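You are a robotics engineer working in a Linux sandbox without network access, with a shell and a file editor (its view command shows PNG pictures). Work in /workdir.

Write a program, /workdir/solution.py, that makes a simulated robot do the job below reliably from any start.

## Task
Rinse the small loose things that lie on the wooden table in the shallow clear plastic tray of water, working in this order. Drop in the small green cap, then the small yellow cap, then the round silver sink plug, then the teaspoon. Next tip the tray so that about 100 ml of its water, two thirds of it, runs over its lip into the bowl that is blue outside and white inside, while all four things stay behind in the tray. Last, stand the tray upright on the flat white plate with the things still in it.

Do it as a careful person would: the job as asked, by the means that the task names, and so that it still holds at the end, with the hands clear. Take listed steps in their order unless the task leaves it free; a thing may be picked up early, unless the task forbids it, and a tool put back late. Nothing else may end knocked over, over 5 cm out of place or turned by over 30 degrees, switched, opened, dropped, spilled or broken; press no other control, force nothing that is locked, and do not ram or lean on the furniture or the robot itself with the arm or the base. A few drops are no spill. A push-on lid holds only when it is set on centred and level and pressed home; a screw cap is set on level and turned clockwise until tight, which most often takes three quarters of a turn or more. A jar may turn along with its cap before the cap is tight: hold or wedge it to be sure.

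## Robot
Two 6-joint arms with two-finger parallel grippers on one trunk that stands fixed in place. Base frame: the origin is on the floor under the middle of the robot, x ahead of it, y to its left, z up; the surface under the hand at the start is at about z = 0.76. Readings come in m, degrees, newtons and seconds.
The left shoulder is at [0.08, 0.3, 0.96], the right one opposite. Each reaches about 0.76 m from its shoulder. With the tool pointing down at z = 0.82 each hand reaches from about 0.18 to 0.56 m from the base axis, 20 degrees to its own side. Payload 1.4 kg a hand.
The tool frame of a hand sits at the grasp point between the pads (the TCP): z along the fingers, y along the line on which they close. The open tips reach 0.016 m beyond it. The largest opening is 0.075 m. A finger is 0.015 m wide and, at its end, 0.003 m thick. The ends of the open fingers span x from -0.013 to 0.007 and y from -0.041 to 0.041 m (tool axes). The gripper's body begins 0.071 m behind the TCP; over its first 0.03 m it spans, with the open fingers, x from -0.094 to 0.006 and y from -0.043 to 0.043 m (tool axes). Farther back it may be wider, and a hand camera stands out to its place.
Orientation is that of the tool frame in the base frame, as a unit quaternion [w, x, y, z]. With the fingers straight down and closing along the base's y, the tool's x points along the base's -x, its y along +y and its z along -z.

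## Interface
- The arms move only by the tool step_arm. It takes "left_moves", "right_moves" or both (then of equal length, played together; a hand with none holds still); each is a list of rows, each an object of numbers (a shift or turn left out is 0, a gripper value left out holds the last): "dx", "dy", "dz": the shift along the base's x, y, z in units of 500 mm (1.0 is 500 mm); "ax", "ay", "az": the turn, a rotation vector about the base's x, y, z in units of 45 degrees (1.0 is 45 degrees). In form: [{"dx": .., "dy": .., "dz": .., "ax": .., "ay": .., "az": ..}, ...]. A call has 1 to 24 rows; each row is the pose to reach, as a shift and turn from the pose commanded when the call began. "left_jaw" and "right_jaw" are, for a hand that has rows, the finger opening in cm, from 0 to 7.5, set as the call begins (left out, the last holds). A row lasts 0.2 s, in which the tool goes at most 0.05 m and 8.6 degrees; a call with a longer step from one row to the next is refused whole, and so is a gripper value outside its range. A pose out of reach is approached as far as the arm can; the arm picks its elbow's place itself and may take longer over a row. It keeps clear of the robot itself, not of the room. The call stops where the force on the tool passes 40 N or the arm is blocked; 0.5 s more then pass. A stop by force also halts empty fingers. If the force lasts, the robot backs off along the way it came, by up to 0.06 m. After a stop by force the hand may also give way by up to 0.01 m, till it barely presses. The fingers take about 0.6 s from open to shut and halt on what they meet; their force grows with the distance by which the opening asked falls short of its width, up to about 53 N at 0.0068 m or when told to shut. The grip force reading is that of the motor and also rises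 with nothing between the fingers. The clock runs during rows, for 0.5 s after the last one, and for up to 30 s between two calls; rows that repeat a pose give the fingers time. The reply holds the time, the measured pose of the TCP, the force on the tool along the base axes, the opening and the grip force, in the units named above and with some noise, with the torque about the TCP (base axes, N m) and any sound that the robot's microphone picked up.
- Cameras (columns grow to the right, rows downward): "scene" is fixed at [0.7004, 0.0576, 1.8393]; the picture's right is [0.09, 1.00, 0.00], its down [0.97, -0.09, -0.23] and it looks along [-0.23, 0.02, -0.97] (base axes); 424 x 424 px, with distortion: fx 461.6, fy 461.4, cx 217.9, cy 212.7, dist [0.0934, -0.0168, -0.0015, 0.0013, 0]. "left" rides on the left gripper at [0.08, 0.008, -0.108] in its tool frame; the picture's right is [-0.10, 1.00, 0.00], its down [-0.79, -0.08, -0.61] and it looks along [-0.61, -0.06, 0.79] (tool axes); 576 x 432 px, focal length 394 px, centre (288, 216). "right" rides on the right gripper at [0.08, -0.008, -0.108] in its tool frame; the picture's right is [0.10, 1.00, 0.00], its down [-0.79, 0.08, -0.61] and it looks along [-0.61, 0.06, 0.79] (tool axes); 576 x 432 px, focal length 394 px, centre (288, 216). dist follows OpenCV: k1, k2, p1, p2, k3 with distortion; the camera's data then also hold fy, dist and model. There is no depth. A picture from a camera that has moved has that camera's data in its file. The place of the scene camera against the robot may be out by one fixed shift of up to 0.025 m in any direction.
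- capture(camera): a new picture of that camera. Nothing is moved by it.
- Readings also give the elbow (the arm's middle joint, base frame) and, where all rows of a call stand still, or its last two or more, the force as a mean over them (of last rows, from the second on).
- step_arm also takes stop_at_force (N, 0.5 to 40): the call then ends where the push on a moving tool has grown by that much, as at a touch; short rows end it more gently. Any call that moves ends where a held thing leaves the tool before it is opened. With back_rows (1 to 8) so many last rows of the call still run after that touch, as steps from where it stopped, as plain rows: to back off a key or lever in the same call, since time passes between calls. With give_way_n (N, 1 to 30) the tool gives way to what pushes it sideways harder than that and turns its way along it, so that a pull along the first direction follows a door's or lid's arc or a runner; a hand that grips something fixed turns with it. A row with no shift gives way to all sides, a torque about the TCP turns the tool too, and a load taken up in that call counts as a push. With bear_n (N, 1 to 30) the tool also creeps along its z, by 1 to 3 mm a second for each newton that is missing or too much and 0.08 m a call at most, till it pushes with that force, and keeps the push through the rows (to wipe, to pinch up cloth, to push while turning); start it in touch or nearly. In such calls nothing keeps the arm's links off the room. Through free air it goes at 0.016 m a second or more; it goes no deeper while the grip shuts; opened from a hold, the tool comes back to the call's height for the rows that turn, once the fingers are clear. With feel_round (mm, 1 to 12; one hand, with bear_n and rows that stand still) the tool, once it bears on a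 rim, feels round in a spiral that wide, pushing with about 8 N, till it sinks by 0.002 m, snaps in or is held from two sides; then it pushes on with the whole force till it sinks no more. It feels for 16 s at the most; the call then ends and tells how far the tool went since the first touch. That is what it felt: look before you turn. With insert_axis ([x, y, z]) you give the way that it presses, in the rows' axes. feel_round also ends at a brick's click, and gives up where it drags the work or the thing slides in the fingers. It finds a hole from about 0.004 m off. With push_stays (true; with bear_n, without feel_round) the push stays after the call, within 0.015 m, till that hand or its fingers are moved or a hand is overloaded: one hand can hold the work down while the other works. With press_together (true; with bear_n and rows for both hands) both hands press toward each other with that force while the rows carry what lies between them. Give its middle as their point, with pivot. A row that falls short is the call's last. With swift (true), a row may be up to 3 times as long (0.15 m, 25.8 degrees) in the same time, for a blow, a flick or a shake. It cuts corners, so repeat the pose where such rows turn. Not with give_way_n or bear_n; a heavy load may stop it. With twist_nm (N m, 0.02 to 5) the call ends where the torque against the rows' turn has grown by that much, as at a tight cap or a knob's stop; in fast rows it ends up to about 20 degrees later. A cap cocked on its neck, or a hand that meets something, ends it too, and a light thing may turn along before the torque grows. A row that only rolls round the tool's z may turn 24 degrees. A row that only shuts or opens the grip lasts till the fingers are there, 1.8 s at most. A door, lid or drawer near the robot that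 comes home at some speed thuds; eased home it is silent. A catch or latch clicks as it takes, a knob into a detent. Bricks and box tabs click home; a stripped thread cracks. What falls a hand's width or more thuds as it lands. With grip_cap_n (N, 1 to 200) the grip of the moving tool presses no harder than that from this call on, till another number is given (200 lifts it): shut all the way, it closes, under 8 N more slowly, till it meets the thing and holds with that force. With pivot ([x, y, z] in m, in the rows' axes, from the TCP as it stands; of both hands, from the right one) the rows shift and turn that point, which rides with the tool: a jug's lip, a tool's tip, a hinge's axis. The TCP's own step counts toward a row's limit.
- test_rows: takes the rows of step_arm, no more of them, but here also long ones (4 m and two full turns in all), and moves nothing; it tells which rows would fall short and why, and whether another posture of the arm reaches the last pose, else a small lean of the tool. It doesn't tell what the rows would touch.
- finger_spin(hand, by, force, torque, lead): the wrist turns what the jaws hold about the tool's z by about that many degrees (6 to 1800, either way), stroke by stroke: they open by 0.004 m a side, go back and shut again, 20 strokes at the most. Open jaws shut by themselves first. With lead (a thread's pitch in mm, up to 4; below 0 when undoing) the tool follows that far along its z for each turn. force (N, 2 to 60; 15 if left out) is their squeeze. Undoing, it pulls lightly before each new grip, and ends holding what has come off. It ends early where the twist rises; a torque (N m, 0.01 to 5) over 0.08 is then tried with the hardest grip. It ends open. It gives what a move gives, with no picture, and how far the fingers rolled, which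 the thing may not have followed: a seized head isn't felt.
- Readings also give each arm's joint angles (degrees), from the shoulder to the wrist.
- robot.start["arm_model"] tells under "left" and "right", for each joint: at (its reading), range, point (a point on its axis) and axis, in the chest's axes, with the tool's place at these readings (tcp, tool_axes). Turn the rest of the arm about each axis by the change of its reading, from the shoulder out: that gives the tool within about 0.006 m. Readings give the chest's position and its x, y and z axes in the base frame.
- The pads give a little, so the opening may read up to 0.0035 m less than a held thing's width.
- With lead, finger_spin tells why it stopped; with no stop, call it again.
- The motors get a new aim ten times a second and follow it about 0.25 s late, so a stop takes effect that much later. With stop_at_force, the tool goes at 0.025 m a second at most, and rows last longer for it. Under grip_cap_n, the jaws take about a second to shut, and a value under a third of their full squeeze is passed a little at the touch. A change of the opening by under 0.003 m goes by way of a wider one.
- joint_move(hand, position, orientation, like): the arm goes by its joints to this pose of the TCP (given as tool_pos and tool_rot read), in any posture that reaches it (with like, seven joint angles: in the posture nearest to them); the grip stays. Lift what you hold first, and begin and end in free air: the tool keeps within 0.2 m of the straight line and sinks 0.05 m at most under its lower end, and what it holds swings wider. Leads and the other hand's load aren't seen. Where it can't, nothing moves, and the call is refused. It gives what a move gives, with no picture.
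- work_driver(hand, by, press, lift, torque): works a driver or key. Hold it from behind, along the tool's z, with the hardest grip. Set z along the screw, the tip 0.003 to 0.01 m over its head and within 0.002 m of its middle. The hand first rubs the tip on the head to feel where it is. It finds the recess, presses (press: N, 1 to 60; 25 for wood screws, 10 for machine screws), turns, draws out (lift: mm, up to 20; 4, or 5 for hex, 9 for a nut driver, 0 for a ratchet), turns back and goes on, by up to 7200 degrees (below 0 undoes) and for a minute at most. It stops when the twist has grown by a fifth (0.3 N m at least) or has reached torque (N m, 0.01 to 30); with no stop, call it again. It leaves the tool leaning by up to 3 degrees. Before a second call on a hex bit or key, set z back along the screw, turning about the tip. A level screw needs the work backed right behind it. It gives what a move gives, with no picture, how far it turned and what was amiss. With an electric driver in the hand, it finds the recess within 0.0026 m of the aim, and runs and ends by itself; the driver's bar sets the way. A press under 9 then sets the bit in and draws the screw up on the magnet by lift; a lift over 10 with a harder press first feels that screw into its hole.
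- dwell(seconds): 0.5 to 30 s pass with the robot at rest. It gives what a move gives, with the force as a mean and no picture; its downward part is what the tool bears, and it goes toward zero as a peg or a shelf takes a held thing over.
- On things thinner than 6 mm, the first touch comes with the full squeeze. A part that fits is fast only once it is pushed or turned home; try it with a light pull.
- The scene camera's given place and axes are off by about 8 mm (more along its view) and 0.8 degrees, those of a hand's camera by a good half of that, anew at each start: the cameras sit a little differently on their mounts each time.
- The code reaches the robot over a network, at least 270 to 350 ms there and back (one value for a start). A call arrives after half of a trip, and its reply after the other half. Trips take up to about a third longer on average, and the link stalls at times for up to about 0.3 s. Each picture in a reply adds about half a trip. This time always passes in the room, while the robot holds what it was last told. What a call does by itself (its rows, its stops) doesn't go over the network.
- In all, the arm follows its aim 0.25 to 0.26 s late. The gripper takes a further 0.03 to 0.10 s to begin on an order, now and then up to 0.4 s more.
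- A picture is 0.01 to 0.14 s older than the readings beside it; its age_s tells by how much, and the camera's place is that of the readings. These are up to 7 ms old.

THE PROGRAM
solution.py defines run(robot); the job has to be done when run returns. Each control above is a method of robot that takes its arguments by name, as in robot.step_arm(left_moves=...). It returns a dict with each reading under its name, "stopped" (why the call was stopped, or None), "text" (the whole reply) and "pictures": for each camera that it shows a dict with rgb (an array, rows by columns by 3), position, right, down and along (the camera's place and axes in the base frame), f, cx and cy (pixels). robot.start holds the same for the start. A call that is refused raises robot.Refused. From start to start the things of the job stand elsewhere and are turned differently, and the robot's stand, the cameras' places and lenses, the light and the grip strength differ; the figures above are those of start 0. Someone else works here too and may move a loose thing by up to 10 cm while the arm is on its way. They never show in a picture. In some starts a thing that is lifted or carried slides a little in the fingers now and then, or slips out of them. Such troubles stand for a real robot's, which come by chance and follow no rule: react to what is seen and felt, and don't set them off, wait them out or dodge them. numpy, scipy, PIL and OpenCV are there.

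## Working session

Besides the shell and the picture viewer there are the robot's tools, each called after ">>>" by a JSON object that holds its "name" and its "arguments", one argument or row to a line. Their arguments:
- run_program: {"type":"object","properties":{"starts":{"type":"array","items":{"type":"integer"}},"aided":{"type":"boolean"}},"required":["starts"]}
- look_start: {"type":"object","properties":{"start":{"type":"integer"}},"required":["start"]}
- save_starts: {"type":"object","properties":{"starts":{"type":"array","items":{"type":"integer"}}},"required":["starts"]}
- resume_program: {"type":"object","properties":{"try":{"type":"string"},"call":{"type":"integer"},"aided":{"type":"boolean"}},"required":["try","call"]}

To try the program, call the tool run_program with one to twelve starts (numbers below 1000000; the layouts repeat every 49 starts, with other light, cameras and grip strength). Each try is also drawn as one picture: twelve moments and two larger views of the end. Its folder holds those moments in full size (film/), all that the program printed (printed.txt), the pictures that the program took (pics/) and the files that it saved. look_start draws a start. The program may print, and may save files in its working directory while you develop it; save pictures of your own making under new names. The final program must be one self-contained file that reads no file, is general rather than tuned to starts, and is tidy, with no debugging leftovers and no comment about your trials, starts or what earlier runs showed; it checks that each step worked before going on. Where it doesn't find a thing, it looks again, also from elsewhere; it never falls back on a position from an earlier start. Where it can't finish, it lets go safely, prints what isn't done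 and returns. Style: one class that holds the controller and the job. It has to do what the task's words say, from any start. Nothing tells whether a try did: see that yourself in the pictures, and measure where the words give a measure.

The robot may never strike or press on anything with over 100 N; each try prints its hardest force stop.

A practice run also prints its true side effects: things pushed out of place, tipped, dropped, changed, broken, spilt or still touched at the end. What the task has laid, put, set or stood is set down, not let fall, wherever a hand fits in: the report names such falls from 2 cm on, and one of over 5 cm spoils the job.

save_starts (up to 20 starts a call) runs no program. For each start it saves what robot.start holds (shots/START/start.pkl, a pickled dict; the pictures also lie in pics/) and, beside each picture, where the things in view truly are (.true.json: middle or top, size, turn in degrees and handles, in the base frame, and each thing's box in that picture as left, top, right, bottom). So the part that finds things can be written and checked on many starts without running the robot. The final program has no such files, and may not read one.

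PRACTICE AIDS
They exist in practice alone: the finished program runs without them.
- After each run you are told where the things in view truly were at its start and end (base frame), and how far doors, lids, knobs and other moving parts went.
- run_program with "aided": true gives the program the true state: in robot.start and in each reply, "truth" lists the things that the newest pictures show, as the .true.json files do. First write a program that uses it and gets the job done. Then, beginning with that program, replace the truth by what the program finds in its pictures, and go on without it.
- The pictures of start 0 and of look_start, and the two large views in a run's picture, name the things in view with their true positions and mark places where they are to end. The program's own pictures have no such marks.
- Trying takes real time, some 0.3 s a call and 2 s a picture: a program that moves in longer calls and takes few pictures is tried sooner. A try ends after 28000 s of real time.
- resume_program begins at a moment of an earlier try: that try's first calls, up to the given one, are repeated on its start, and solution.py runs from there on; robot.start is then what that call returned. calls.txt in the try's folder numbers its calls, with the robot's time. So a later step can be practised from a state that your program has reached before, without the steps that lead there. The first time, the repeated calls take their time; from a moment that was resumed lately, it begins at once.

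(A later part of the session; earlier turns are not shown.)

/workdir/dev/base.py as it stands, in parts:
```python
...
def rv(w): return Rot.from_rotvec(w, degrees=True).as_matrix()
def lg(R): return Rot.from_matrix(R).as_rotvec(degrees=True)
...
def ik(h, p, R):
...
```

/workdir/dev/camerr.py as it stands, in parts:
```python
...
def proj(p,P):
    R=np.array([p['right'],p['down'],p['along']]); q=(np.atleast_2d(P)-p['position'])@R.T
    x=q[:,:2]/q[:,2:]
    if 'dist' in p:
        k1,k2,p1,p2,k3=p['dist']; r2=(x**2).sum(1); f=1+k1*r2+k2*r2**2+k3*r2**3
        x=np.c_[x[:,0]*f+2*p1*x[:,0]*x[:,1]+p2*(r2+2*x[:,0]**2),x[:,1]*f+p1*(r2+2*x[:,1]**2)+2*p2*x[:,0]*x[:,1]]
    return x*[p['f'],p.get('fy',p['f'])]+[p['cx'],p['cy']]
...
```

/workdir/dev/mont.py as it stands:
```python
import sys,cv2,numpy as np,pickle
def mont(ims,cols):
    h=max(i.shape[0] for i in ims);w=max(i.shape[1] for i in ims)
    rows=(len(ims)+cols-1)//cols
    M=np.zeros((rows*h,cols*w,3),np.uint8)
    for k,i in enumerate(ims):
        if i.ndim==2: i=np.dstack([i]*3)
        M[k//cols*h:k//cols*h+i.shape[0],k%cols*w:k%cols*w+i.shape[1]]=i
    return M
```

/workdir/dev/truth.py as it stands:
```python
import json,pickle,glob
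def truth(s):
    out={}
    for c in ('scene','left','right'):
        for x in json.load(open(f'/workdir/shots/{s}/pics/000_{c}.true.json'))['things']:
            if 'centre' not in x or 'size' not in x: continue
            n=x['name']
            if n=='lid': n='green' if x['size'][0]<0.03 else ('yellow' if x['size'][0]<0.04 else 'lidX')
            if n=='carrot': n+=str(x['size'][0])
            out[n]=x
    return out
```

>>> {"name": "run_program", "arguments": {
  "starts": [0,6,17,30],
  "aided": true
}}

```text
start 0: the program ran to its end; ended at 151 s after 80 calls; force stops 0; side effects: left door bin1 is still touched; picture: runs/004_start0/film.png
truly, at the start (base frame, m): lid middle [0.57, -0.01, 0.765], turned -180.0 degrees; food box top [0.528, 0.114, 0.764], turned -22.0 degrees; lid middle [0.47, -0.01, 0.766], turned -180.0 degrees; plug middle [0.487, -0.201, 0.773], turned 62.0 degrees; teaspoon middle [0.607, -0.127, 0.767], turned -96.0 degrees; food box middle [0.528, 0.114, 0.79], turned -22.0 degrees; cereal bowl middle [0.463, 0.304, 0.794], turned -158.0 degrees; side plate middle [0.68, 0.33, 0.77], turned -180.0 degrees; carrot middle [0.72, -0.37, 0.778], turned -80.0 degrees; ginger root middle [0.71, 0.15, 0.774], turned -110.0 degrees; rice cake pack middle [0.7, -0.1, 0.784], turned -175.0 degrees; film tail middle [0.69, 0.012, 0.771], turned to -0.0 degrees (shut 0.0, open -110.0)
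truly, at the end (base frame, m): lid middle [0.57, -0.01, 0.765], turned -180.0 degrees; food box top [0.528, 0.114, 0.764], turned -22.0 degrees; lid middle [0.47, -0.01, 0.766], turned -180.0 degrees; plug middle [0.487, -0.201, 0.773], turned 62.0 degrees; teaspoon middle [0.607, -0.127, 0.767], turned -96.0 degrees; food box middle [0.528, 0.114, 0.79], turned -22.0 degrees; cereal bowl middle [0.463, 0.304, 0.794], turned -158.0 degrees; side plate middle [0.68, 0.33, 0.77], turned -180.0 degrees; sealing strip middle [0.404, -0.607, 1.318], turned to 90.0 degrees (shut 0.0, open 90.0); left fridge door middle [0.358, -0.76, 1.336], turned to 128.2 degrees (shut 0.0, open 130.0)
truly, parts that move: film tail turns from 0 (shut) to -110 (open) degrees: -0 at the start, -0 to -0 on the way, -0 at the end; left fridge door turns from 0 (shut) to 130 (open) degrees: 128 at the start, 128 to 128.2 on the way, 128.2 at the end; sealing strip turns from 0 (shut) to 90 (open) degrees: 90 at the start, 90 to 90 on the way, 90 at the end
-0.07, -0.03] open 0.0749 0.0
   dwell l t=97.8 at [0.3924 0.1614 0.9254] err [-0.2  1.6  1.1] [ 0.2 -0.6  0.1] F [-2.2, 1.7, -1.3] T [0.01, -0.07, -0.03] open 0.0749 0.1
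move l t=102.7 at [0.392  0.1912 1.0097] err [-0.9 -1.   0. ] [ 0.4 -0.1 -0.6] F [-4.3, 0.6, -2.7] T [0.05, -0.05, -0.04] open 0.0749 0.1
move l t=105.5 at [0.4128 0.0377 0.9089] err [ 1.4 -0.2  6.8] [-0.6 -0.2  0.5] F [-1.4, 0.4, 0.8] T [-0.01, 0.04, 0.04] open 0.0749 0.0
move l t=108.5 at [0.3647 0.2539 1.0125] err [-0.1 -0.1 -6.4] [0.4 0.8 0.3] F [1.1, -1.4, -1.3] T [0.06, 0.0, 0.09] open 0.0749 0.0
move l t=110.6 at [0.3878 0.2628 0.9467] err [ 0.4 -0.3  3. ] [ 0.3 -0.5  0.4] F [-1.0, -1.3, 1.2] T [0.04, 0.04, 0.05] open 0.0749 0.1
   dwell l t=113.4 at [0.3877 0.2629 0.9466] err [ 0.3 -0.2  2.9] [ 0.3 -0.4  0.4] F [0.0, -0.5, 1.2] T [0.05, 0.05, -0.01] open 0.0749 0.1
move l t=116.7 at [0.3476 0.1343 0.952 ] err [-2.1  2.  -1.6] [0.  0.5 0. ] F [-1.6, 2.9, -2.3] T [-0.01, 0.01, 0.01] open 0.0749 0.0
move l t=119.1 at [0.3378 0.1645 0.9546] err [ 1.9 -1.8  0.1] [ 0.3 -0.2  0.2] F [2.5, -2.0, 0.9] T [0.03, -0.01, 0.06] open 0.0749 0.0
move l t=122.0 at [0.3078 0.1799 0.9702] err [-0.8  0.3 -4.9] [ 0.8  0.3 -0.6] F [0.5, -0.6, -1.5] T [0.09, -0.08, -0.04] open 0.0749 0.0
move l t=127.3 at [0.3399 0.3209 0.9582] err [ 0.2 -2.4 -0.3] [-0.4  0.4 -0.1] F [2.6, -1.9, 1.9] T [-0.07, 0.08, 0.05] open 0.0749 0.1
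   dwell l t=130.1 at [0.3398 0.321  0.9581] err [ 0.1 -2.3 -0.4] [-0.3  0.5 -0.1] F [2.0, -1.9, 1.2] T [-0.05, 0.05, 0.0] open 0.0749 0.1
move l t=132.7 at [0.3192 0.2799 0.9041] err [0.7 1.2 0.8] [ 0.4  0.1 -0.1] F [-2.0, -3.0, 0.7] T [0.07, 0.02, 0.06] open 0.0749 0.1
move l t=135.4 at [0.4531 0.3769 0.9793] err [-2.3 -2.6  0.8] [ 0.1 -0.5 -0.5] F [-4.1, -1.6, -2.0] T [-0.04, -0.05, -0.05] open 0.0749 0.1
move l t=138.3 at [0.3228 0.2281 1.0119] err [ 0.3  0.5 -0.7] [ 0.5  0.2 -0.1] F [1.4, 1.1, 0.2] T [0.04, -0.02, -0.02] open 0.0749 0.0
move l t=142.1 at [0.2857 0.2855 0.9908] err [ 2.1 -0.9  1.5] [ 0.1 -0.8 -0.8] F [-0.2, -0.9, 0.5] T [-0.01, -0.09, -0.06] open 0.0749 0.0
   dwell l t=144.9 at [0.2857 0.2855 0.9907] err [ 2.1 -0.9  1.4] [ 0.1 -0.8 -0.8] F [-0.1, -1.3, 0.3] T [-0.04, -0.05, -0.02] open 0.0749 0.1
move l t=147.6 at [0.3488 0.2979 0.9792] err [-1.2 -2.1 -0.8] [-0.4 -0.2  0.7] F [-3.2, 0.8, -2.7] T [-0.05, -0.04, 0.06] open 0.0749 0.0
move l t=150.0 at [0.2975 0.5001 0.9816] err [-2.5  0.1  1.6] [0.4 0.1 0.2] F [-2.5, -2.4, -1.1] T [0.03, 0.01, -0.01] open 0.0749 0.1

start 6: the program ran to its end; ended at 156 s after 80 calls; force stops 0; side effects: none; picture: runs/004_start6/film.png
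truly, at the start (base frame, m): lid middle [0.57, -0.11, 0.765], turned -180.0 degrees; food box top [0.535, 0.011, 0.764], turned -11.0 degrees; lid middle [0.47, -0.11, 0.766], turned -180.0 degrees; plug middle [0.518, -0.288, 0.773], turned -53.0 degrees; teaspoon middle [0.628, -0.172, 0.767], turned -90.0 degrees; food box middle [0.535, 0.011, 0.79], turned -11.0 degrees; cereal bowl middle [0.476, 0.233, 0.794], turned 171.0 degrees; side plate middle [0.68, 0.23, 0.77], turned -180.0 degrees; rice cake pack middle [0.7, -0.2, 0.784], turned -175.0 degrees; film tail middle [0.69, -0.088, 0.771], turned to -0.0 degrees (shut 0.0, open -110.0); cucumber middle [0.67, 0.555, 0.783], turned -88.0 degrees; carrot middle [0.72, -0.47, 0.778], turned -80.0 degrees; ginger root middle [0.71, 0.05, 0.774], turned -110.0 degrees
truly, at the end (base frame, m): lid middle [0.57, -0.11, 0.765], turned -180.0 degrees; food box top [0.535, 0.011, 0.764], turned -11.0 degrees; lid middle [0.47, -0.11, 0.766], turned -180.0 degrees; plug middle [0.518, -0.288, 0.773], turned -53.0 degrees; teaspoon middle [0.628, -0.172, 0.767], turned -90.0 degrees; food box middle [0.535, 0.011, 0.79], turned -11.0 degrees; cereal bowl middle [0.476, 0.233, 0.794], turned 171.0 degrees; side plate middle [0.68, 0.23, 0.77], turned -180.0 degrees; cucumber middle [0.67, 0.555, 0.783], turned -88.0 degrees
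truly, parts that move: film tail turns from 0 (shut) to -110 (open) degrees: -0 at the start, -0 to -0 on the way, -0 at the end
-0.1] T [-0.02, 0.07, 0.04] open 0.075 0.1
   dwell l t=98.8 at [0.3597 0.0908 0.9126] err [-0.1 -0.6 -1.7] [0.2 0.4 0.3] F [3.5, -2.0, 0.8] T [0.0, -0.01, 0.04] open 0.075 0.0
move l t=101.4 at [0.3808 0.1231 0.8957] err [-3.6 -0.4  0.5] [-0.1  0.2 -0.4] F [-0.4, 0.4, 0.8] T [0.03, 0.12, -0.06] open 0.075 0.1
move l t=105.1 at [0.3465 0.1131 0.9259] err [ 0.8 -0.8 -1.4] [ 0.5  0.2 -0.3] F [1.0, -1.1, -0.6] T [0.08, -0.01, -0.02] open 0.075 0.1
move l t=107.6 at [0.3845 0.2611 0.9439] err [-2.9 -2.   0.2] [ 0.  -0.3  0.3] F [-3.5, -1.7, -1.6] T [-0.02, -0.02, 0.04] open 0.075 0.0
move l t=111.8 at [0.3402 0.2463 1.0028] err [ 0.5 -0.1 -0.3] [-0.4  0.2  0.2] F [2.1, -1.8, 1.5] T [-0.08, 0.07, -0.03] open 0.075 0.1
   dwell l t=114.6 at [0.3394 0.2459 1.0016] err [-0.3 -0.5 -1.5] [-0.4  0.4  0.1] F [2.2, -0.6, 1.0] T [-0.02, 0.06, -0.02] open 0.075 0.0
move l t=118.2 at [0.336  0.1657 0.9581] err [ 0.1 -0.6  3.6] [ 0.2 -0.4 -0.1] F [0.4, -0.2, 1.6] T [0.04, 0.0, -0.05] open 0.075 0.1
move l t=120.5 at [0.4094 0.081  0.9755] err [-1.4  1.1  0.5] [-0.2 -0.2 -0. ] F [-3.9, 4.3, -3.2] T [-0.05, -0.03, -0.06] open 0.075 0.0
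move l t=123.7 at [0.3168 0.3092 1.0009] err [ 3.4 -0.4  1.9] [ 0.1 -0.3  0.4] F [3.6, -1.1, 2.4] T [0.0, -0.05, 0.06] open 0.075 0.1
move l t=127.2 at [0.4982 0.2429 0.9108] err [-2.1  0.7  0.8] [-0.6 -0.2  0.4] F [-4.3, 1.5, -0.8] T [-0.03, -0.05, 0.04] open 0.075 0.0
   dwell l t=130.1 at [0.4983 0.2428 0.9109] err [-2.   0.6  0.9] [-0.5 -0.3  0.5] F [-3.3, 1.2, -0.6] T [-0.01, -0.05, 0.02] open 0.075 0.1
move l t=135.0 at [0.3109 0.1797 0.9752] err [2.3 0.1 0.1] [ 0.2 -0.4 -0.2] F [0.5, -0.6, 1.2] T [0.06, -0.04, -0.04] open 0.075 0.1
move l t=137.9 at [ 0.3282 -0.0454  0.9683] err [-1.8 -0.7  0.7] [-0.3 -0.   0. ] F [-4.5, 5.5, -3.3] T [-0.07, -0.02, -0.06] open 0.075 0.1
move l t=141.0 at [0.3988 0.2028 0.893 ] err [1.3 1.7 1.9] [ 0.3 -0.3  0.4] F [-2.7, -1.4, 0.2] T [0.02, 0.01, 0.03] open 0.075 0.1
move l t=145.5 at [0.3234 0.2771 0.9058] err [ 4.9 -1.6  2.5] [ 0.2 -0.4  0.1] F [2.0, -1.3, 0.7] T [0.01, -0.02, 0.07] open 0.075 0.1
   dwell l t=148.4 at [0.3233 0.2771 0.9056] err [ 4.8 -1.6  2.3] [ 0.2 -0.4  0.1] F [2.8, -1.0, 0.2] T [0.0, -0.02, 0.05] open 0.075 0.2
move l t=153.1 at [0.348  0.2986 0.9798] err [-2.  -1.4 -0.2] [ 0.1 -0.3 -0.1] F [-4.1, -0.4, -1.4] T [0.02, -0.06, -0.05] open 0.075 0.1
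move l t=155.5 at [0.3017 0.4991 0.9799] err [ 1.7 -0.9 -0.1] [ 0.2 -0.2  0.2] F [-2.9, -2.9, -1.5] T [0.03, 0.01, 0.01] open 0.075 0.1

start 17: the program ran to its end; ended at 155 s after 80 calls; force stops 0; side effects: none; picture: runs/004_start17/film.png
truly, at the start (base frame, m): lid middle [0.62, -0.06, 0.765], turned -180.0 degrees; food box top [0.529, 0.089, 0.764], turned -58.0 degrees; lid middle [0.52, -0.06, 0.766], turned -180.0 degrees; plug middle [0.533, -0.262, 0.773], turned 163.0 degrees; teaspoon middle [0.58, -0.136, 0.767], turned 0.0 degrees; food box middle [0.529, 0.089, 0.79], turned -58.0 degrees; cereal bowl middle [0.509, 0.335, 0.794], turned -20.0 degrees; side plate middle [0.73, 0.28, 0.77], turned -180.0 degrees; rice cake pack middle [0.75, -0.15, 0.784], turned -175.0 degrees; carrot middle [0.77, -0.42, 0.778], turned -80.0 degrees; ginger root middle [0.76, 0.1, 0.774], turned -110.0 degrees; film tail middle [0.74, -0.038, 0.771], turned to -0.0 degrees (shut 0.0, open -110.0)
truly, at the end (base frame, m): lid middle [0.62, -0.06, 0.765], turned -180.0 degrees; food box top [0.529, 0.089, 0.764], turned -58.0 degrees; lid middle [0.52, -0.06, 0.766], turned -180.0 degrees; plug middle [0.533, -0.262, 0.773], turned 163.0 degrees; teaspoon middle [0.58, -0.136, 0.767], turned 0.0 degrees; food box middle [0.529, 0.089, 0.79], turned -58.0 degrees; cereal bowl middle [0.509, 0.335, 0.794], turned -20.0 degrees; side plate middle [0.73, 0.28, 0.77], turned -180.0 degrees
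truly, parts that move: film tail turns from 0 (shut) to -110 (open) degrees: -0 at the start, -0 to -0 on the way, -0 at the end; sealing strip turns from 0 (shut) to 90 (open) degrees: 90 at the start, 90 to 90 on the way, 90 at the end
 T [0.05, 0.0, 0.04] open 0.0749 0.1
   dwell l t=102.2 at [0.3642 0.253  1.018 ] err [-0.6 -1.  -0.9] [0.4 0.7 0.1] F [-0.3, -0.8, -1.3] T [0.02, -0.04, 0.05] open 0.0749 0.0
move l t=104.7 at [0.3368 0.1668 0.9557] err [0.9 0.5 1.2] [0.1 0.2 0.5] F [3.4, -0.7, 1.7] T [0.04, 0.06, 0.05] open 0.0749 0.0
move l t=108.0 at [0.3779 0.0631 0.9695] err [0.3 1.9 0.8] [ 0.5 -0.7 -0.1] F [-4.5, 2.1, -1.7] T [0.01, -0.08, -0.01] open 0.0749 0.0
move l t=110.5 at [0.3132 0.1959 0.9671] err [ 2.7  0.5 -0.6] [ 0.3 -0.2  0.2] F [2.0, -1.6, 1.9] T [0.03, 0.02, 0.09] open 0.0749 0.2
move l t=113.6 at [0.4093 0.0823 0.9771] err [-1.5  2.4  2.1] [-0.6 -0.1  0.6] F [-3.8, 3.3, -1.5] T [-0.07, -0.01, 0.02] open 0.0749 0.0
   dwell l t=116.4 at [0.4093 0.0822 0.9772] err [-1.5  2.3  2.2] [-0.6 -0.1  0.5] F [-3.4, 2.6, -1.4] T [-0.07, -0.01, 0.04] open 0.0749 0.1
move l t=119.5 at [0.3153 0.3106 1.0019] err [1.9 1.  2.9] [ 0.2 -0.6  0.1] F [2.1, -1.6, 1.8] T [0.01, -0.02, 0.07] open 0.0749 0.1
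move l t=123.0 at [0.4989 0.1641 0.9398] err [-1.5  3.   1.5] [-0.1 -0.4  0.8] F [-7.5, 3.7, -2.9] T [-0.01, -0.02, 0.01] open 0.0749 0.1
move l t=125.9 at [0.3207 0.28   0.9051] err [2.2 1.3 1.8] [ 0.1 -0.1  0.4] F [2.5, -0.3, 0.7] T [-0.02, 0.0, 0.08] open 0.0749 0.1
move l t=129.4 at [0.3224 0.2285 1.011 ] err [-0.1  0.9 -1.6] [ 0.5  0.1 -0.1] F [-1.7, 0.9, -0.9] T [0.07, -0.03, -0.02] open 0.0749 0.0
   dwell l t=132.2 at [0.3224 0.2285 1.0111] err [-0.1  0.9 -1.5] [ 0.5  0.1 -0.1] F [-0.7, -0.6, -1.6] T [0.03, -0.05, -0.02] open 0.0749 0.2
move l t=134.9 at [0.3402 0.2249 1.0039] err [-4.   1.  -0.3] [-0.2  0.2 -0.4] F [-2.2, 1.8, -1.4] T [0.0, 0.05, -0.04] open 0.0749 0.0
move l t=139.5 at [0.4428 0.2411 0.913 ] err [-0.1 -0.4  2.8] [-0.2 -0.2  0.1] F [-1.0, -0.5, 1.3] T [0.02, 0.03, 0.05] open 0.0749 0.1
move l t=142.9 at [0.3243 0.2794 1.0067] err [-0.4 -2.9 -4.1] [-0.2  0.2 -0.4] F [-1.0, -1.8, -2.5] T [-0.06, -0.05, -0.05] open 0.0749 0.0
move l t=146.5 at [0.3971 0.106  0.9862] err [-1.1  1.4 -0.6] [ 0.5  0.3 -0.1] F [-3.5, 1.0, -2.6] T [0.02, 0.0, -0.02] open 0.0749 0.1
   dwell l t=149.3 at [0.3972 0.1058 0.9864] err [-1.   1.2 -0.4] [ 0.4  0.1 -0.1] F [-3.2, 2.2, -1.3] T [0.08, 0.0, 0.0] open 0.0749 0.0
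move l t=152.2 at [0.3531 0.2966 0.9796] err [ 3.1 -3.4 -0.4] [-0.4 -0.2  0.1] F [4.0, -1.3, 1.4] T [-0.04, -0.02, 0.05] open 0.0749 0.1
move l t=154.6 at [0.3004 0.499  0.9797] err [ 0.4 -1.  -0.3] [ 0.2 -0.   0.1] F [-3.5, -1.9, -1.9] T [0.02, -0.04, 0.02] open 0.0749 0.0

start 30: the program ran to its end; ended at 159 s after 80 calls; force stops 0; side effects: none; picture: runs/004_start30/film.png
truly, at the start (base frame, m): lid middle [0.57, -0.11, 0.765], turned -180.0 degrees; food box top [0.555, 0.016, 0.764], turned -110.0 degrees; lid middle [0.47, -0.11, 0.766], turned -180.0 degrees; plug middle [0.479, -0.335, 0.773], turned 180.0 degrees; teaspoon middle [0.477, -0.193, 0.767], turned 30.0 degrees; food box middle [0.555, 0.016, 0.79], turned -110.0 degrees; cereal bowl middle [0.452, 0.25, 0.794], turned -55.0 degrees; side plate middle [0.68, 0.23, 0.77], turned -180.0 degrees; rice cake pack middle [0.7, -0.2, 0.784], turned -175.0 degrees; film tail middle [0.69, -0.088, 0.771], turned to -0.0 degrees (shut 0.0, open -110.0); cucumber middle [0.67, 0.555, 0.783], turned -88.0 degrees; carrot middle [0.72, -0.47, 0.778], turned -80.0 degrees; ginger root middle [0.71, 0.05, 0.774], turned -110.0 degrees; carrot middle [0.74, 0.59, 0.776], turned -86.0 degrees
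truly, at the end (base frame, m): lid middle [0.57, -0.11, 0.765], turned -180.0 degrees; food box top [0.555, 0.016, 0.764], turned -110.0 degrees; lid middle [0.47, -0.11, 0.766], turned -180.0 degrees; plug middle [0.479, -0.335, 0.773], turned 180.0 degrees; teaspoon middle [0.477, -0.193, 0.767], turned 30.0 degrees; food box middle [0.555, 0.016, 0.79], turned -110.0 degrees; cereal bowl middle [0.452, 0.25, 0.794], turned -55.0 degrees; side plate middle [0.68, 0.23, 0.77], turned -180.0 degrees; cucumber middle [0.67, 0.555, 0.783], turned -88.0 degrees
truly, parts that move: film tail turns from 0 (shut) to -110 (open) degrees: -0 at the start, -0 to -0 on the way, -0 at the end; sealing strip turns from 0 (shut) to 90 (open) degrees: 90 at the start, 90 to 90 on the way, 90 at the end
0.7, -0.5] T [0.04, 0.05, 0.05] open 0.0751 0.0
   dwell l t=99.0 at [0.3934 0.2003 0.8903] err [-4.1 -0.8 -0.8] [0.6 0.6 0.2] F [-3.9, -0.5, 0.3] T [0.08, 0.06, 0.02] open 0.0751 0.0
move l t=103.7 at [0.3203 0.278  0.9053] err [ 1.8 -0.7  2. ] [ 0.2 -0.1  0.3] F [1.3, -1.8, 1.9] T [0.05, -0.01, 0.04] open 0.0751 0.0
move l t=107.4 at [0.3217 0.2284 1.0114] err [-0.8  0.8 -1.2] [ 0.3 -0.1 -0.1] F [-1.8, -0.6, -1.5] T [0.03, -0.05, 0.0] open 0.0751 0.1
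move l t=111.2 at [0.5363 0.0966 0.8982] err [ 0.  -0.2  4.1] [-0.3 -0.4  0.5] F [-7.0, 2.7, -1.7] T [-0.02, -0.02, 0.07] open 0.0751 0.1
move l t=114.3 at [0.4435 0.2372 0.9078] err [ 0.6 -4.3 -2.4] [-0.   0.7  0.1] F [3.4, -0.7, -0.3] T [-0.01, 0.07, 0.0] open 0.0751 0.1
   dwell l t=117.1 at [0.4434 0.2374 0.9077] err [ 0.5 -4.1 -2.5] [-0.   0.7  0.1] F [4.0, -1.5, 0.5] T [-0.09, 0.07, 0.01] open 0.0751 0.1
move l t=122.4 at [0.3977 0.1064 0.9861] err [-0.5  1.8 -0.7] [ 0.4 -0.2  0.1] F [-1.6, 0.6, 0.3] T [0.05, -0.03, -0.03] open 0.0751 0.0
move l t=127.2 at [0.3762 0.1348 0.9292] err [-0.4  1.3 -1.8] [0.1 0.9 0.3] F [2.7, -1.1, 1.0] T [0.03, 0.06, 0.01] open 0.0751 0.1
move l t=129.8 at [0.3811 0.2724 0.992 ] err [-1.6 -1.  -0.6] [-0.2  0.1 -0.3] F [-2.9, -0.4, -2.0] T [-0.03, -0.01, -0.03] open 0.0751 0.0
move l t=134.1 at [0.3452 0.0917 0.9699] err [-1.2  2.5  0.5] [-0.2  0.  -0. ] F [-1.1, 1.8, 0.5] T [0.0, 0.09, -0.03] open 0.0751 0.0
   dwell l t=137.0 at [0.3452 0.0916 0.9699] err [-1.2  2.4  0.5] [-0.2  0.  -0. ] F [-1.0, 1.7, 0.8] T [0.02, 0.06, -0.04] open 0.0751 0.0
move l t=139.4 at [0.3178 0.0408 0.9823] err [ 2.   1.5 -3.2] [0.3 0.4 0.8] F [2.1, -1.0, 0.9] T [0.02, 0.02, 0.05] open 0.0751 0.0
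move l t=142.4 at [0.4292 0.2291 1.0028] err [-0.7  0.6 -0.2] [ 0.2 -0.5  0.2] F [-4.9, 0.7, -1.9] T [0.02, -0.06, 0.05] open 0.0751 0.0
move l t=144.9 at [0.3022 0.2075 0.9923] err [2.9 0.6 1.2] [0.2 0.5 0. ] F [3.7, 2.7, 3.6] T [0.0, 0.11, -0.07] open 0.0751 0.0
move l t=148.5 at [0.4168 0.3099 1.0059] err [-3.3 -0.4 -1.2] [0.2 0.7 0.4] F [-2.1, -0.3, -1.0] T [0.05, 0.05, 0.04] open 0.0751 0.0
   dwell l t=151.3 at [0.417  0.31   1.0061] err [-3.1 -0.3 -1. ] [0.2 0.7 0.4] F [-2.8, -1.1, -2.0] T [0.03, 0.0, 0.02] open 0.0751 0.1
move l t=156.2 at [0.3494 0.2992 0.9795] err [-0.6 -0.8 -0.5] [ 0.4 -0.1 -0.3] F [-3.8, -0.5, -2.4] T [0.0, -0.01, -0.04] open 0.0751 0.0
move l t=158.7 at [0.3013 0.4989 0.9799] err [ 1.3 -1.1 -0.1] [ 0.1 -0.1  0.1] F [-1.5, -2.3, -1.8] T [-0.01, -0.05, 0.02] open 0.0751 0.0
```

```bash
cd /workdir; cat > dev/ortho.py <<'E'
import sys; sys.path.insert(0,'dev')
from camerr import *; from mont import mont
def ortho(p,z=0.76,res=0.002,x0=0.0,x1=1.1,y0=-0.9,y1=0.7):
    X,Y=np.meshgrid(np.arange(x1,x0,-res),np.arange(y1,y0,-res),indexing='ij')
    uv=proj(p,np.c_[X.ravel(),Y.ravel(),np.full(X.size,z)]).reshape(*X.shape,2).astype(np.float32)
    return cv2.remap(p['rgb'],uv[...,0],uv[...,1],cv2.INTER_CUBIC)
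E
python3 -c "
import sys; sys.path.insert(0,'dev')
from ortho import *
ims=[]
best=[]
for s in range(40):
    d=pickle.load(open(f'shots/{s}/start.pkl','rb')); p=d['pictures']['scene']; t=truth(s)
    off=np.array(t['green']['centre'])-[0.57,-0.01,0.765]
    uv=proj(p,np.array([0.3,-0.55,0.95])+off)[0]
    best.append((min(uv.min(),(424-uv).min()),s))
best.sort(reverse=True); print(best[:6])
for _,s in best[:3]:
    d=pickle.load(open(f'shots/{s}/start.pkl','rb')); ims.append(cv2.resize(d['pictures']['scene']['rgb'][:,:,::-1],(560,560)))
f=cv2.imread('runs/004_start0/film.png'); ims.append(f[600:,680:1240])
f=cv2.imread('shots/9/pics/000_right.png'); ims.append(f[::-1,::-1][:,16:])
f=cv2.imread('shots/24/pics/000_right.png'); ims.append(f[::-1,::-1][:,16:])
cv2.imwrite('dev/m.png',mont(ims,3))
"
```

```text
[(np.float64(24.37623134088159), 32), (np.float64(20.763191084351433), 23), (np.float64(20.57737240992111), 30), (np.float64(11.531871735777486), 7), (np.float64(-2.7376122017278135), 9), (np.float64(-9.171077916309628), 16)]
```

View /workdir/dev/m.png

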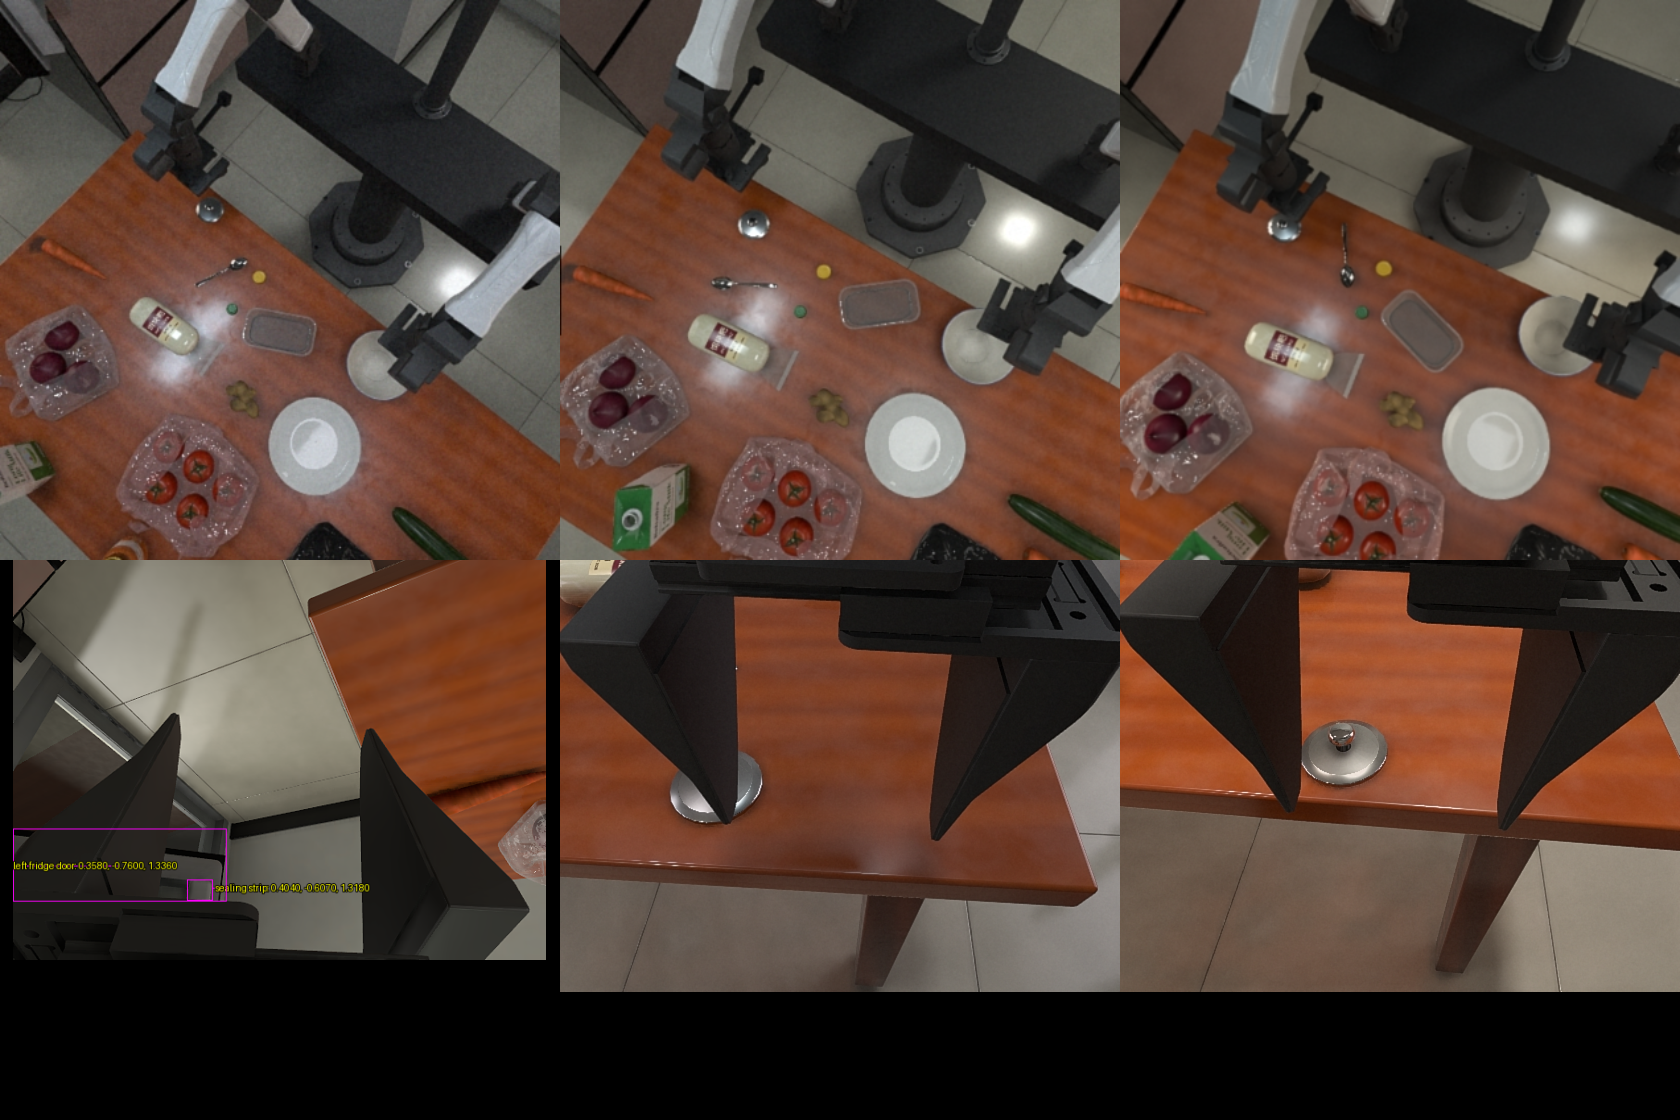

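```bash
cd /workdir; python3 -c "import torch" ; python3 -c "import sklearn"; python3 -c "import matplotlib"; python3 -c "import mujoco"; cat > dev/cal.py <<'E'
import sys; sys.path.insert(0,'/workdir/dev')
from base import *
from mont import mont
from scipy.optimize import least_squares
from scipy import ndimage as ndi
def mount(h):
    s=1 if h=='right' else -1
    pos=np.array([0.0798,-0.0078*s,-0.108 if s>0 else -0.1065]); r=np.array([0.098*s,0.9952,0]); a=np.array([-0.6095,0.06*s,0.7903]); a/=np.linalg.norm(a); r-=a*(r@a); r/=np.linalg.norm(r)
    return pos,np.c_[r,np.cross(a,r),a]
def campose(c):
    R=np.c_[c['right'],c['down'],c['along']]; u,_,v=np.linalg.svd(R); return np.array(c['position']),u@v
def toolof(h,c):
    p,R=campose(c); mp,mR=mount(h); Rt=R@mR.T; return p-Rt@mp,Rt
def proj(p,R,X):
    q=(X-p)@R; return 394*q[:,:2]/np.maximum(q[:,2:],1e-3)+[287.5,215.5]
RINGS={'green':[(0.0135,0),(0.0135,0.009),(0.0125,0.011)],'yellow':[(0.016,0),(0.016,0.011),(0.015,0.013)],'plug':[(0.034,0.002),(0.034,0.003)],'cereal bowl':[(0.0735,0.068)],'side plate':[(0.0995,0.0195)]}
def pts(n,k=64):
    a=np.linspace(0,2*np.pi,k,endpoint=False)
    return np.vstack([np.c_[r*np.cos(a),r*np.sin(a),np.full(k,z)] for r,z in RINGS[n]])
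def outline(p,R,X):
    uv=proj(p,R,X); i=cv2.convexHull(uv.astype(np.float32),returnPoints=False)[:,0]
    u=uv[i]; t=np.roll(u,-1,0)-np.roll(u,1,0); n=np.c_[t[:,1],-t[:,0]]; n/=np.linalg.norm(n,axis=1)[:,None]+1e-9
    if ((u-u.mean(0))*n).sum()<0: n=-n
    return X[i],u,n
def feat(rgb,n):
    f=cv2.GaussianBlur(rgb.astype(np.float32),(0,0),0.8); r,g,b=f[...,0],f[...,1],f[...,2]
    if n=='green': return g-r
    if n=='yellow': return g-0.4*r-0.6*b
    if n=='plug': return (g+b)/2-r
    return g
def samp(F,P): return cv2.remap(F,P[...,0].astype(np.float32),P[...,1].astype(np.float32),cv2.INTER_LINEAR,borderMode=cv2.BORDER_CONSTANT)
def fitview(h,c,T,free,p,R,wide):
    F={n:feat(c['rgb'],n) for n in RINGS}
    for it,L in enumerate(([0] if wide else [])+[10,6,4,3,3]):
        XS,US,NS,ID=[],[],[],[]
        for n in RINGS:
            X=pts(n)+[*T[n][:2],0.76]
            if ((X-p)@R)[:,2].min()<0.05: continue
            X,u,nn=outline(p,R,X)
            if L==0:
                d=np.mgrid[-50:51:1.5,-50:51:1.5].reshape(2,-1).T; P=u[None]+d[:,None]
                e=np.clip(samp(F[n],P-nn*2)-samp(F[n],P+nn*2),-30,30)*(samp(free,P)>0.99); k=e.sum(1).argmax()
                if e[k].mean()<10: continue
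                m=e[k]>15; XS.append(X[m]);US.append(P[k][m]);NS.append(nn[m]);ID+=[n]*m.sum(); continue
            s=np.arange(-L,L+.01,0.25); P=u[:,None]+nn[:,None]*s[None,:,None]
            e=samp(F[n],P-nn[:,None])-samp(F[n],P+nn[:,None]); k=e.argmax(1)
            m=(samp(free,P).min(1)>0.99)&(e.max(1)>12)&(k>0)&(k<len(s)-1)
            if m.sum()<12: continue
            XS.append(X[m]);US.append((u+nn*s[k][:,None])[m]);NS.append(nn[m]);ID+=[n]*m.sum()
        if not XS: return None
        X,U,N=map(np.vstack,(XS,US,NS))
        def res(x): return np.r_[((proj(p+x[:3]/1000,R@rv(x[3:]),X)-U)*N).sum(1),x[:3]/(0.5 if L==0 else 3),x[3:]/3]
        o=least_squares(res,np.zeros(6),loss='soft_l1' if L in(0,10) else 'cauchy',f_scale=2 if L in(0,10) else 0.7)
        p=p+o.x[:3]/1000; R=R@rv(o.x[3:])
    r=o.fun[:-6]
    return dict(p=p,R=R,X=X,U=U,N=N,ID=np.array(ID),rms=np.median(abs(r)),good=abs(r)<1.2)
def load(run):
    L=pickle.load(open(f'/workdir/runs/{run}/log.pkl','rb')); T={}
    for x in L[0][1]['truth']:
        if 'centre' in x and 'size' in x:
            n=x['name']
            if n=='lid': n='green' if max(x['size'])<0.03 else 'yellow'
            T[n]=np.array([*x['centre'][:2],x['yaw']])
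    return L,T
if __name__=='__main__':
  out={}
  for run in ['004_start0','004_start6','004_start17','004_start30']:
    L,T=load(run)
    for h in('right','left'):
        cs=[r['pictures'][h] for t,r,_ in L[1:] if h in r['pictures']]
        dark=np.array([cv2.GaussianBlur(c['rgb'].max(2),(0,0),2) for c in cs]); occ=ndi.binary_opening(np.percentile(dark,60,axis=0)<62,iterations=2)
        free=(~ndi.binary_dilation(occ,iterations=7)).astype(np.float32); free[350:]=0
        dR=np.eye(3); V=[]
        for c in cs:
            p0,R0=campose(c); v=fitview(h,c,T,free,p0,R0,True)
            if v is None: continue
            v['c']=c; tp,tR=toolof(h,c); v['q']=ik(h,tp,tR); mp,mR=mount(h); Rt=v['R']@mR.T; pt=v['p']-Rt@mp
            v['n']=len(set(v['ID'][v['good']]))
            if run.endswith('17'): print(h,np.round(v['q']),'n',v['n'],'rms %.2f'%v['rms'],'dTCP',np.round((pt-tp)*1000),'dRot(tool)',np.round(lg(tR.T@Rt),1))
            if v['rms']<0.45 and v['n']>=2: V.append(v)
        out[run,h]=V; print(run,h,len(V))
  pickle.dump(out,open('/workdir/dev/cal.pkl','wb'))
E
python3 dev/cal.py 2>&1 | tail -50
```

```text
004_start0 right 12
004_start0 left 8
004_start6 right 10
004_start6 left 9
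right [  1.   9.  99.  53. -13. -78.] n 5 rms 0.27 dTCP [-10.   3.   2.] dRot(tool) [ 0.3 -2.9  2.5]
right [ 16.  -3. 117.  38. -28.  67.] n 4 rms 0.30 dTCP [6. 2. 9.] dRot(tool) [-1.7  1.6  2.1]
right [ 35.   2. 112.  48.  -1. -24.] n 4 rms 0.27 dTCP [-12.   8.  -1.] dRot(tool) [-2.  -1.3  2.8]
right [  5.   3. 122.  29. -26.   6.] n 5 rms 0.53 dTCP [-3. 10.  9.] dRot(tool) [-2.5 -1.1  2. ]
right [ -9.   9. 103.  52. -26. -18.] n 5 rms 0.49 dTCP [-2. 10.  9.] dRot(tool) [-2.3 -2.3  2.1]
right [ 39.  14. 114.  15.  13. -31.] n 4 rms 0.28 dTCP [-9.  5. -6.] dRot(tool) [-2.  -1.3  2. ]
right [ 17.   6. 103.  43. -18.  39.] n 4 rms 0.30 dTCP [3. 7. 8.] dRot(tool) [-2.3  1.   2.1]
right [ 28.  11. 109.  33.  -6.  38.] n 4 rms 0.42 dTCP [3. 6. 4.] dRot(tool) [-2.2  1.   2.5]
right [ 50. -21. 133.  37.  32. -23.] n 4 rms 0.31 dTCP [-11.   7.  -8.] dRot(tool) [-2.2 -0.8  2.2]
right [  1.  32.  82.  46. -17. -90.] n 4 rms 0.48 dTCP [-8.  0.  1.] dRot(tool) [ 0.6 -2.9  2. ]
right [ -5.   8.  88.  78. -13. -73.] n 5 rms 0.49 dTCP [-8.  8.  1.] dRot(tool) [ 0.1 -3.4  2.3]
right [ 36. -17. 136.  22.   2.  69.] n 3 rms 0.25 dTCP [-3.  7. 11.] dRot(tool) [-0.5  1.7  2.3]
right [ 33.   7. 108.  48.  -5. -33.] n 4 rms 0.26 dTCP [-12.   7.  -1.] dRot(tool) [-1.6 -1.7  2.6]
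right [48. 38. 56. 72.  8.  8.] n 4 rms 0.35 dTCP [-7. 10. -5.] dRot(tool) [-2.3  0.5  2.7]
right [ -0.  11. 109.  41. -26.   3.] n 4 rms 0.50 dTCP [1. 8. 8.] dRot(tool) [-2.8 -1.1  2.3]
right [ 45. -13. 122.  38.  13.  66.] n 4 rms 0.46 dTCP [1. 8. 4.] dRot(tool) [-1.   2.1  2.3]
004_start17 right 10
left [  5. -46. 149.  39.   9.  71.] n 5 rms 0.48 dTCP [ 0. -5.  5.] dRot(tool) [ 0.5 -1.8  0.9]
left [-27.  -2. 124.  26.   3.  54.] n 2 rms 0.24 dTCP [-11.   6.  22.] dRot(tool) [0.4 0.5 1.4]
left [-36.  22.  98.  32.  -3. -14.] n 3 rms 0.54 dTCP [3. 2. 4.] dRot(tool) [0.3 0.5 1.4]
left [-3.  4. 92. 70.  8. -8.] n 4 rms 0.43 dTCP [5. 2. 2.] dRot(tool) [ 1.6 -0.1  1.1]
left [-19.  -9. 121.  40.  11.  -1.] n 4 rms 0.50 dTCP [ 5. -1.  6.] dRot(tool) [0.7 0.1 0.7]
left [-24.  12. 100.  45.  19. -50.] n 3 rms 0.49 dTCP [3. 5. 4.] dRot(tool) [-0.2  0.2  1. ]
left [ -3. -18. 130.  39.  25. -28.] n 4 rms 0.30 dTCP [5. 1. 6.] dRot(tool) [0.6 0.3 0.9]
left [-34.  21.  81.  58. -11. -18.] n 4 rms 0.48 dTCP [6. 1. 2.] dRot(tool) [0.9 0.7 1. ]
left [  5. -32. 129.  43.  10.  27.] n 5 rms 0.26 dTCP [ 5. -3.  4.] dRot(tool) [ 1.3 -1.2  1.1]
left [-18.  24.  87.  45.  11.  63.] n 3 rms 0.29 dTCP [ 0. -2.  9.] dRot(tool) [ 0.8 -0.8  0.9]
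left [  1. -35. 157.  18.  22.  79.] n 3 rms 0.25 dTCP [-7. -5. 12.] dRot(tool) [-0.2 -1.1  1.3]
left [ -4. -15. 113.  57.  25.  29.] n 4 rms 0.48 dTCP [ 2. -5.  8.] dRot(tool) [ 0.7 -1.   0.9]
left [-14. -15. 115.  49.   0.  -6.] n 4 rms 0.26 dTCP [3. 2. 3.] dRot(tool) [ 1.4 -0.1  0.9]
left [-11.  -2. 134.   8.  10.  82.] n 3 rms 0.25 dTCP [-2. -4. 12.] dRot(tool) [ 0.8 -1.2  1.6]
left [ -9. -30. 127.  43.   1.  31.] n 5 rms 0.28 dTCP [ 4. -4.  3.] dRot(tool) [ 1.4 -1.3  1.3]
left [-18.  12.  95.  48.  26. -15.] n 3 rms 0.48 dTCP [3. 2. 8.] dRot(tool) [0.1 0.  0.9]
004_start17 left 9
004_start30 right 15
004_start30 left 11Traceback (most recent call last):
  File "<string>", line 1, in <module>
    import torch
ModuleNotFoundError: No module named 'torch'
Traceback (most recent call last):
  File "<string>", line 1, in <module>
    import sklearn
ModuleNotFoundError: No module named 'sklearn'
Traceback (most recent call last):
  File "<string>", line 1, in <module>
    import matplotlib
ModuleNotFoundError: No module named 'matplotlib'
```

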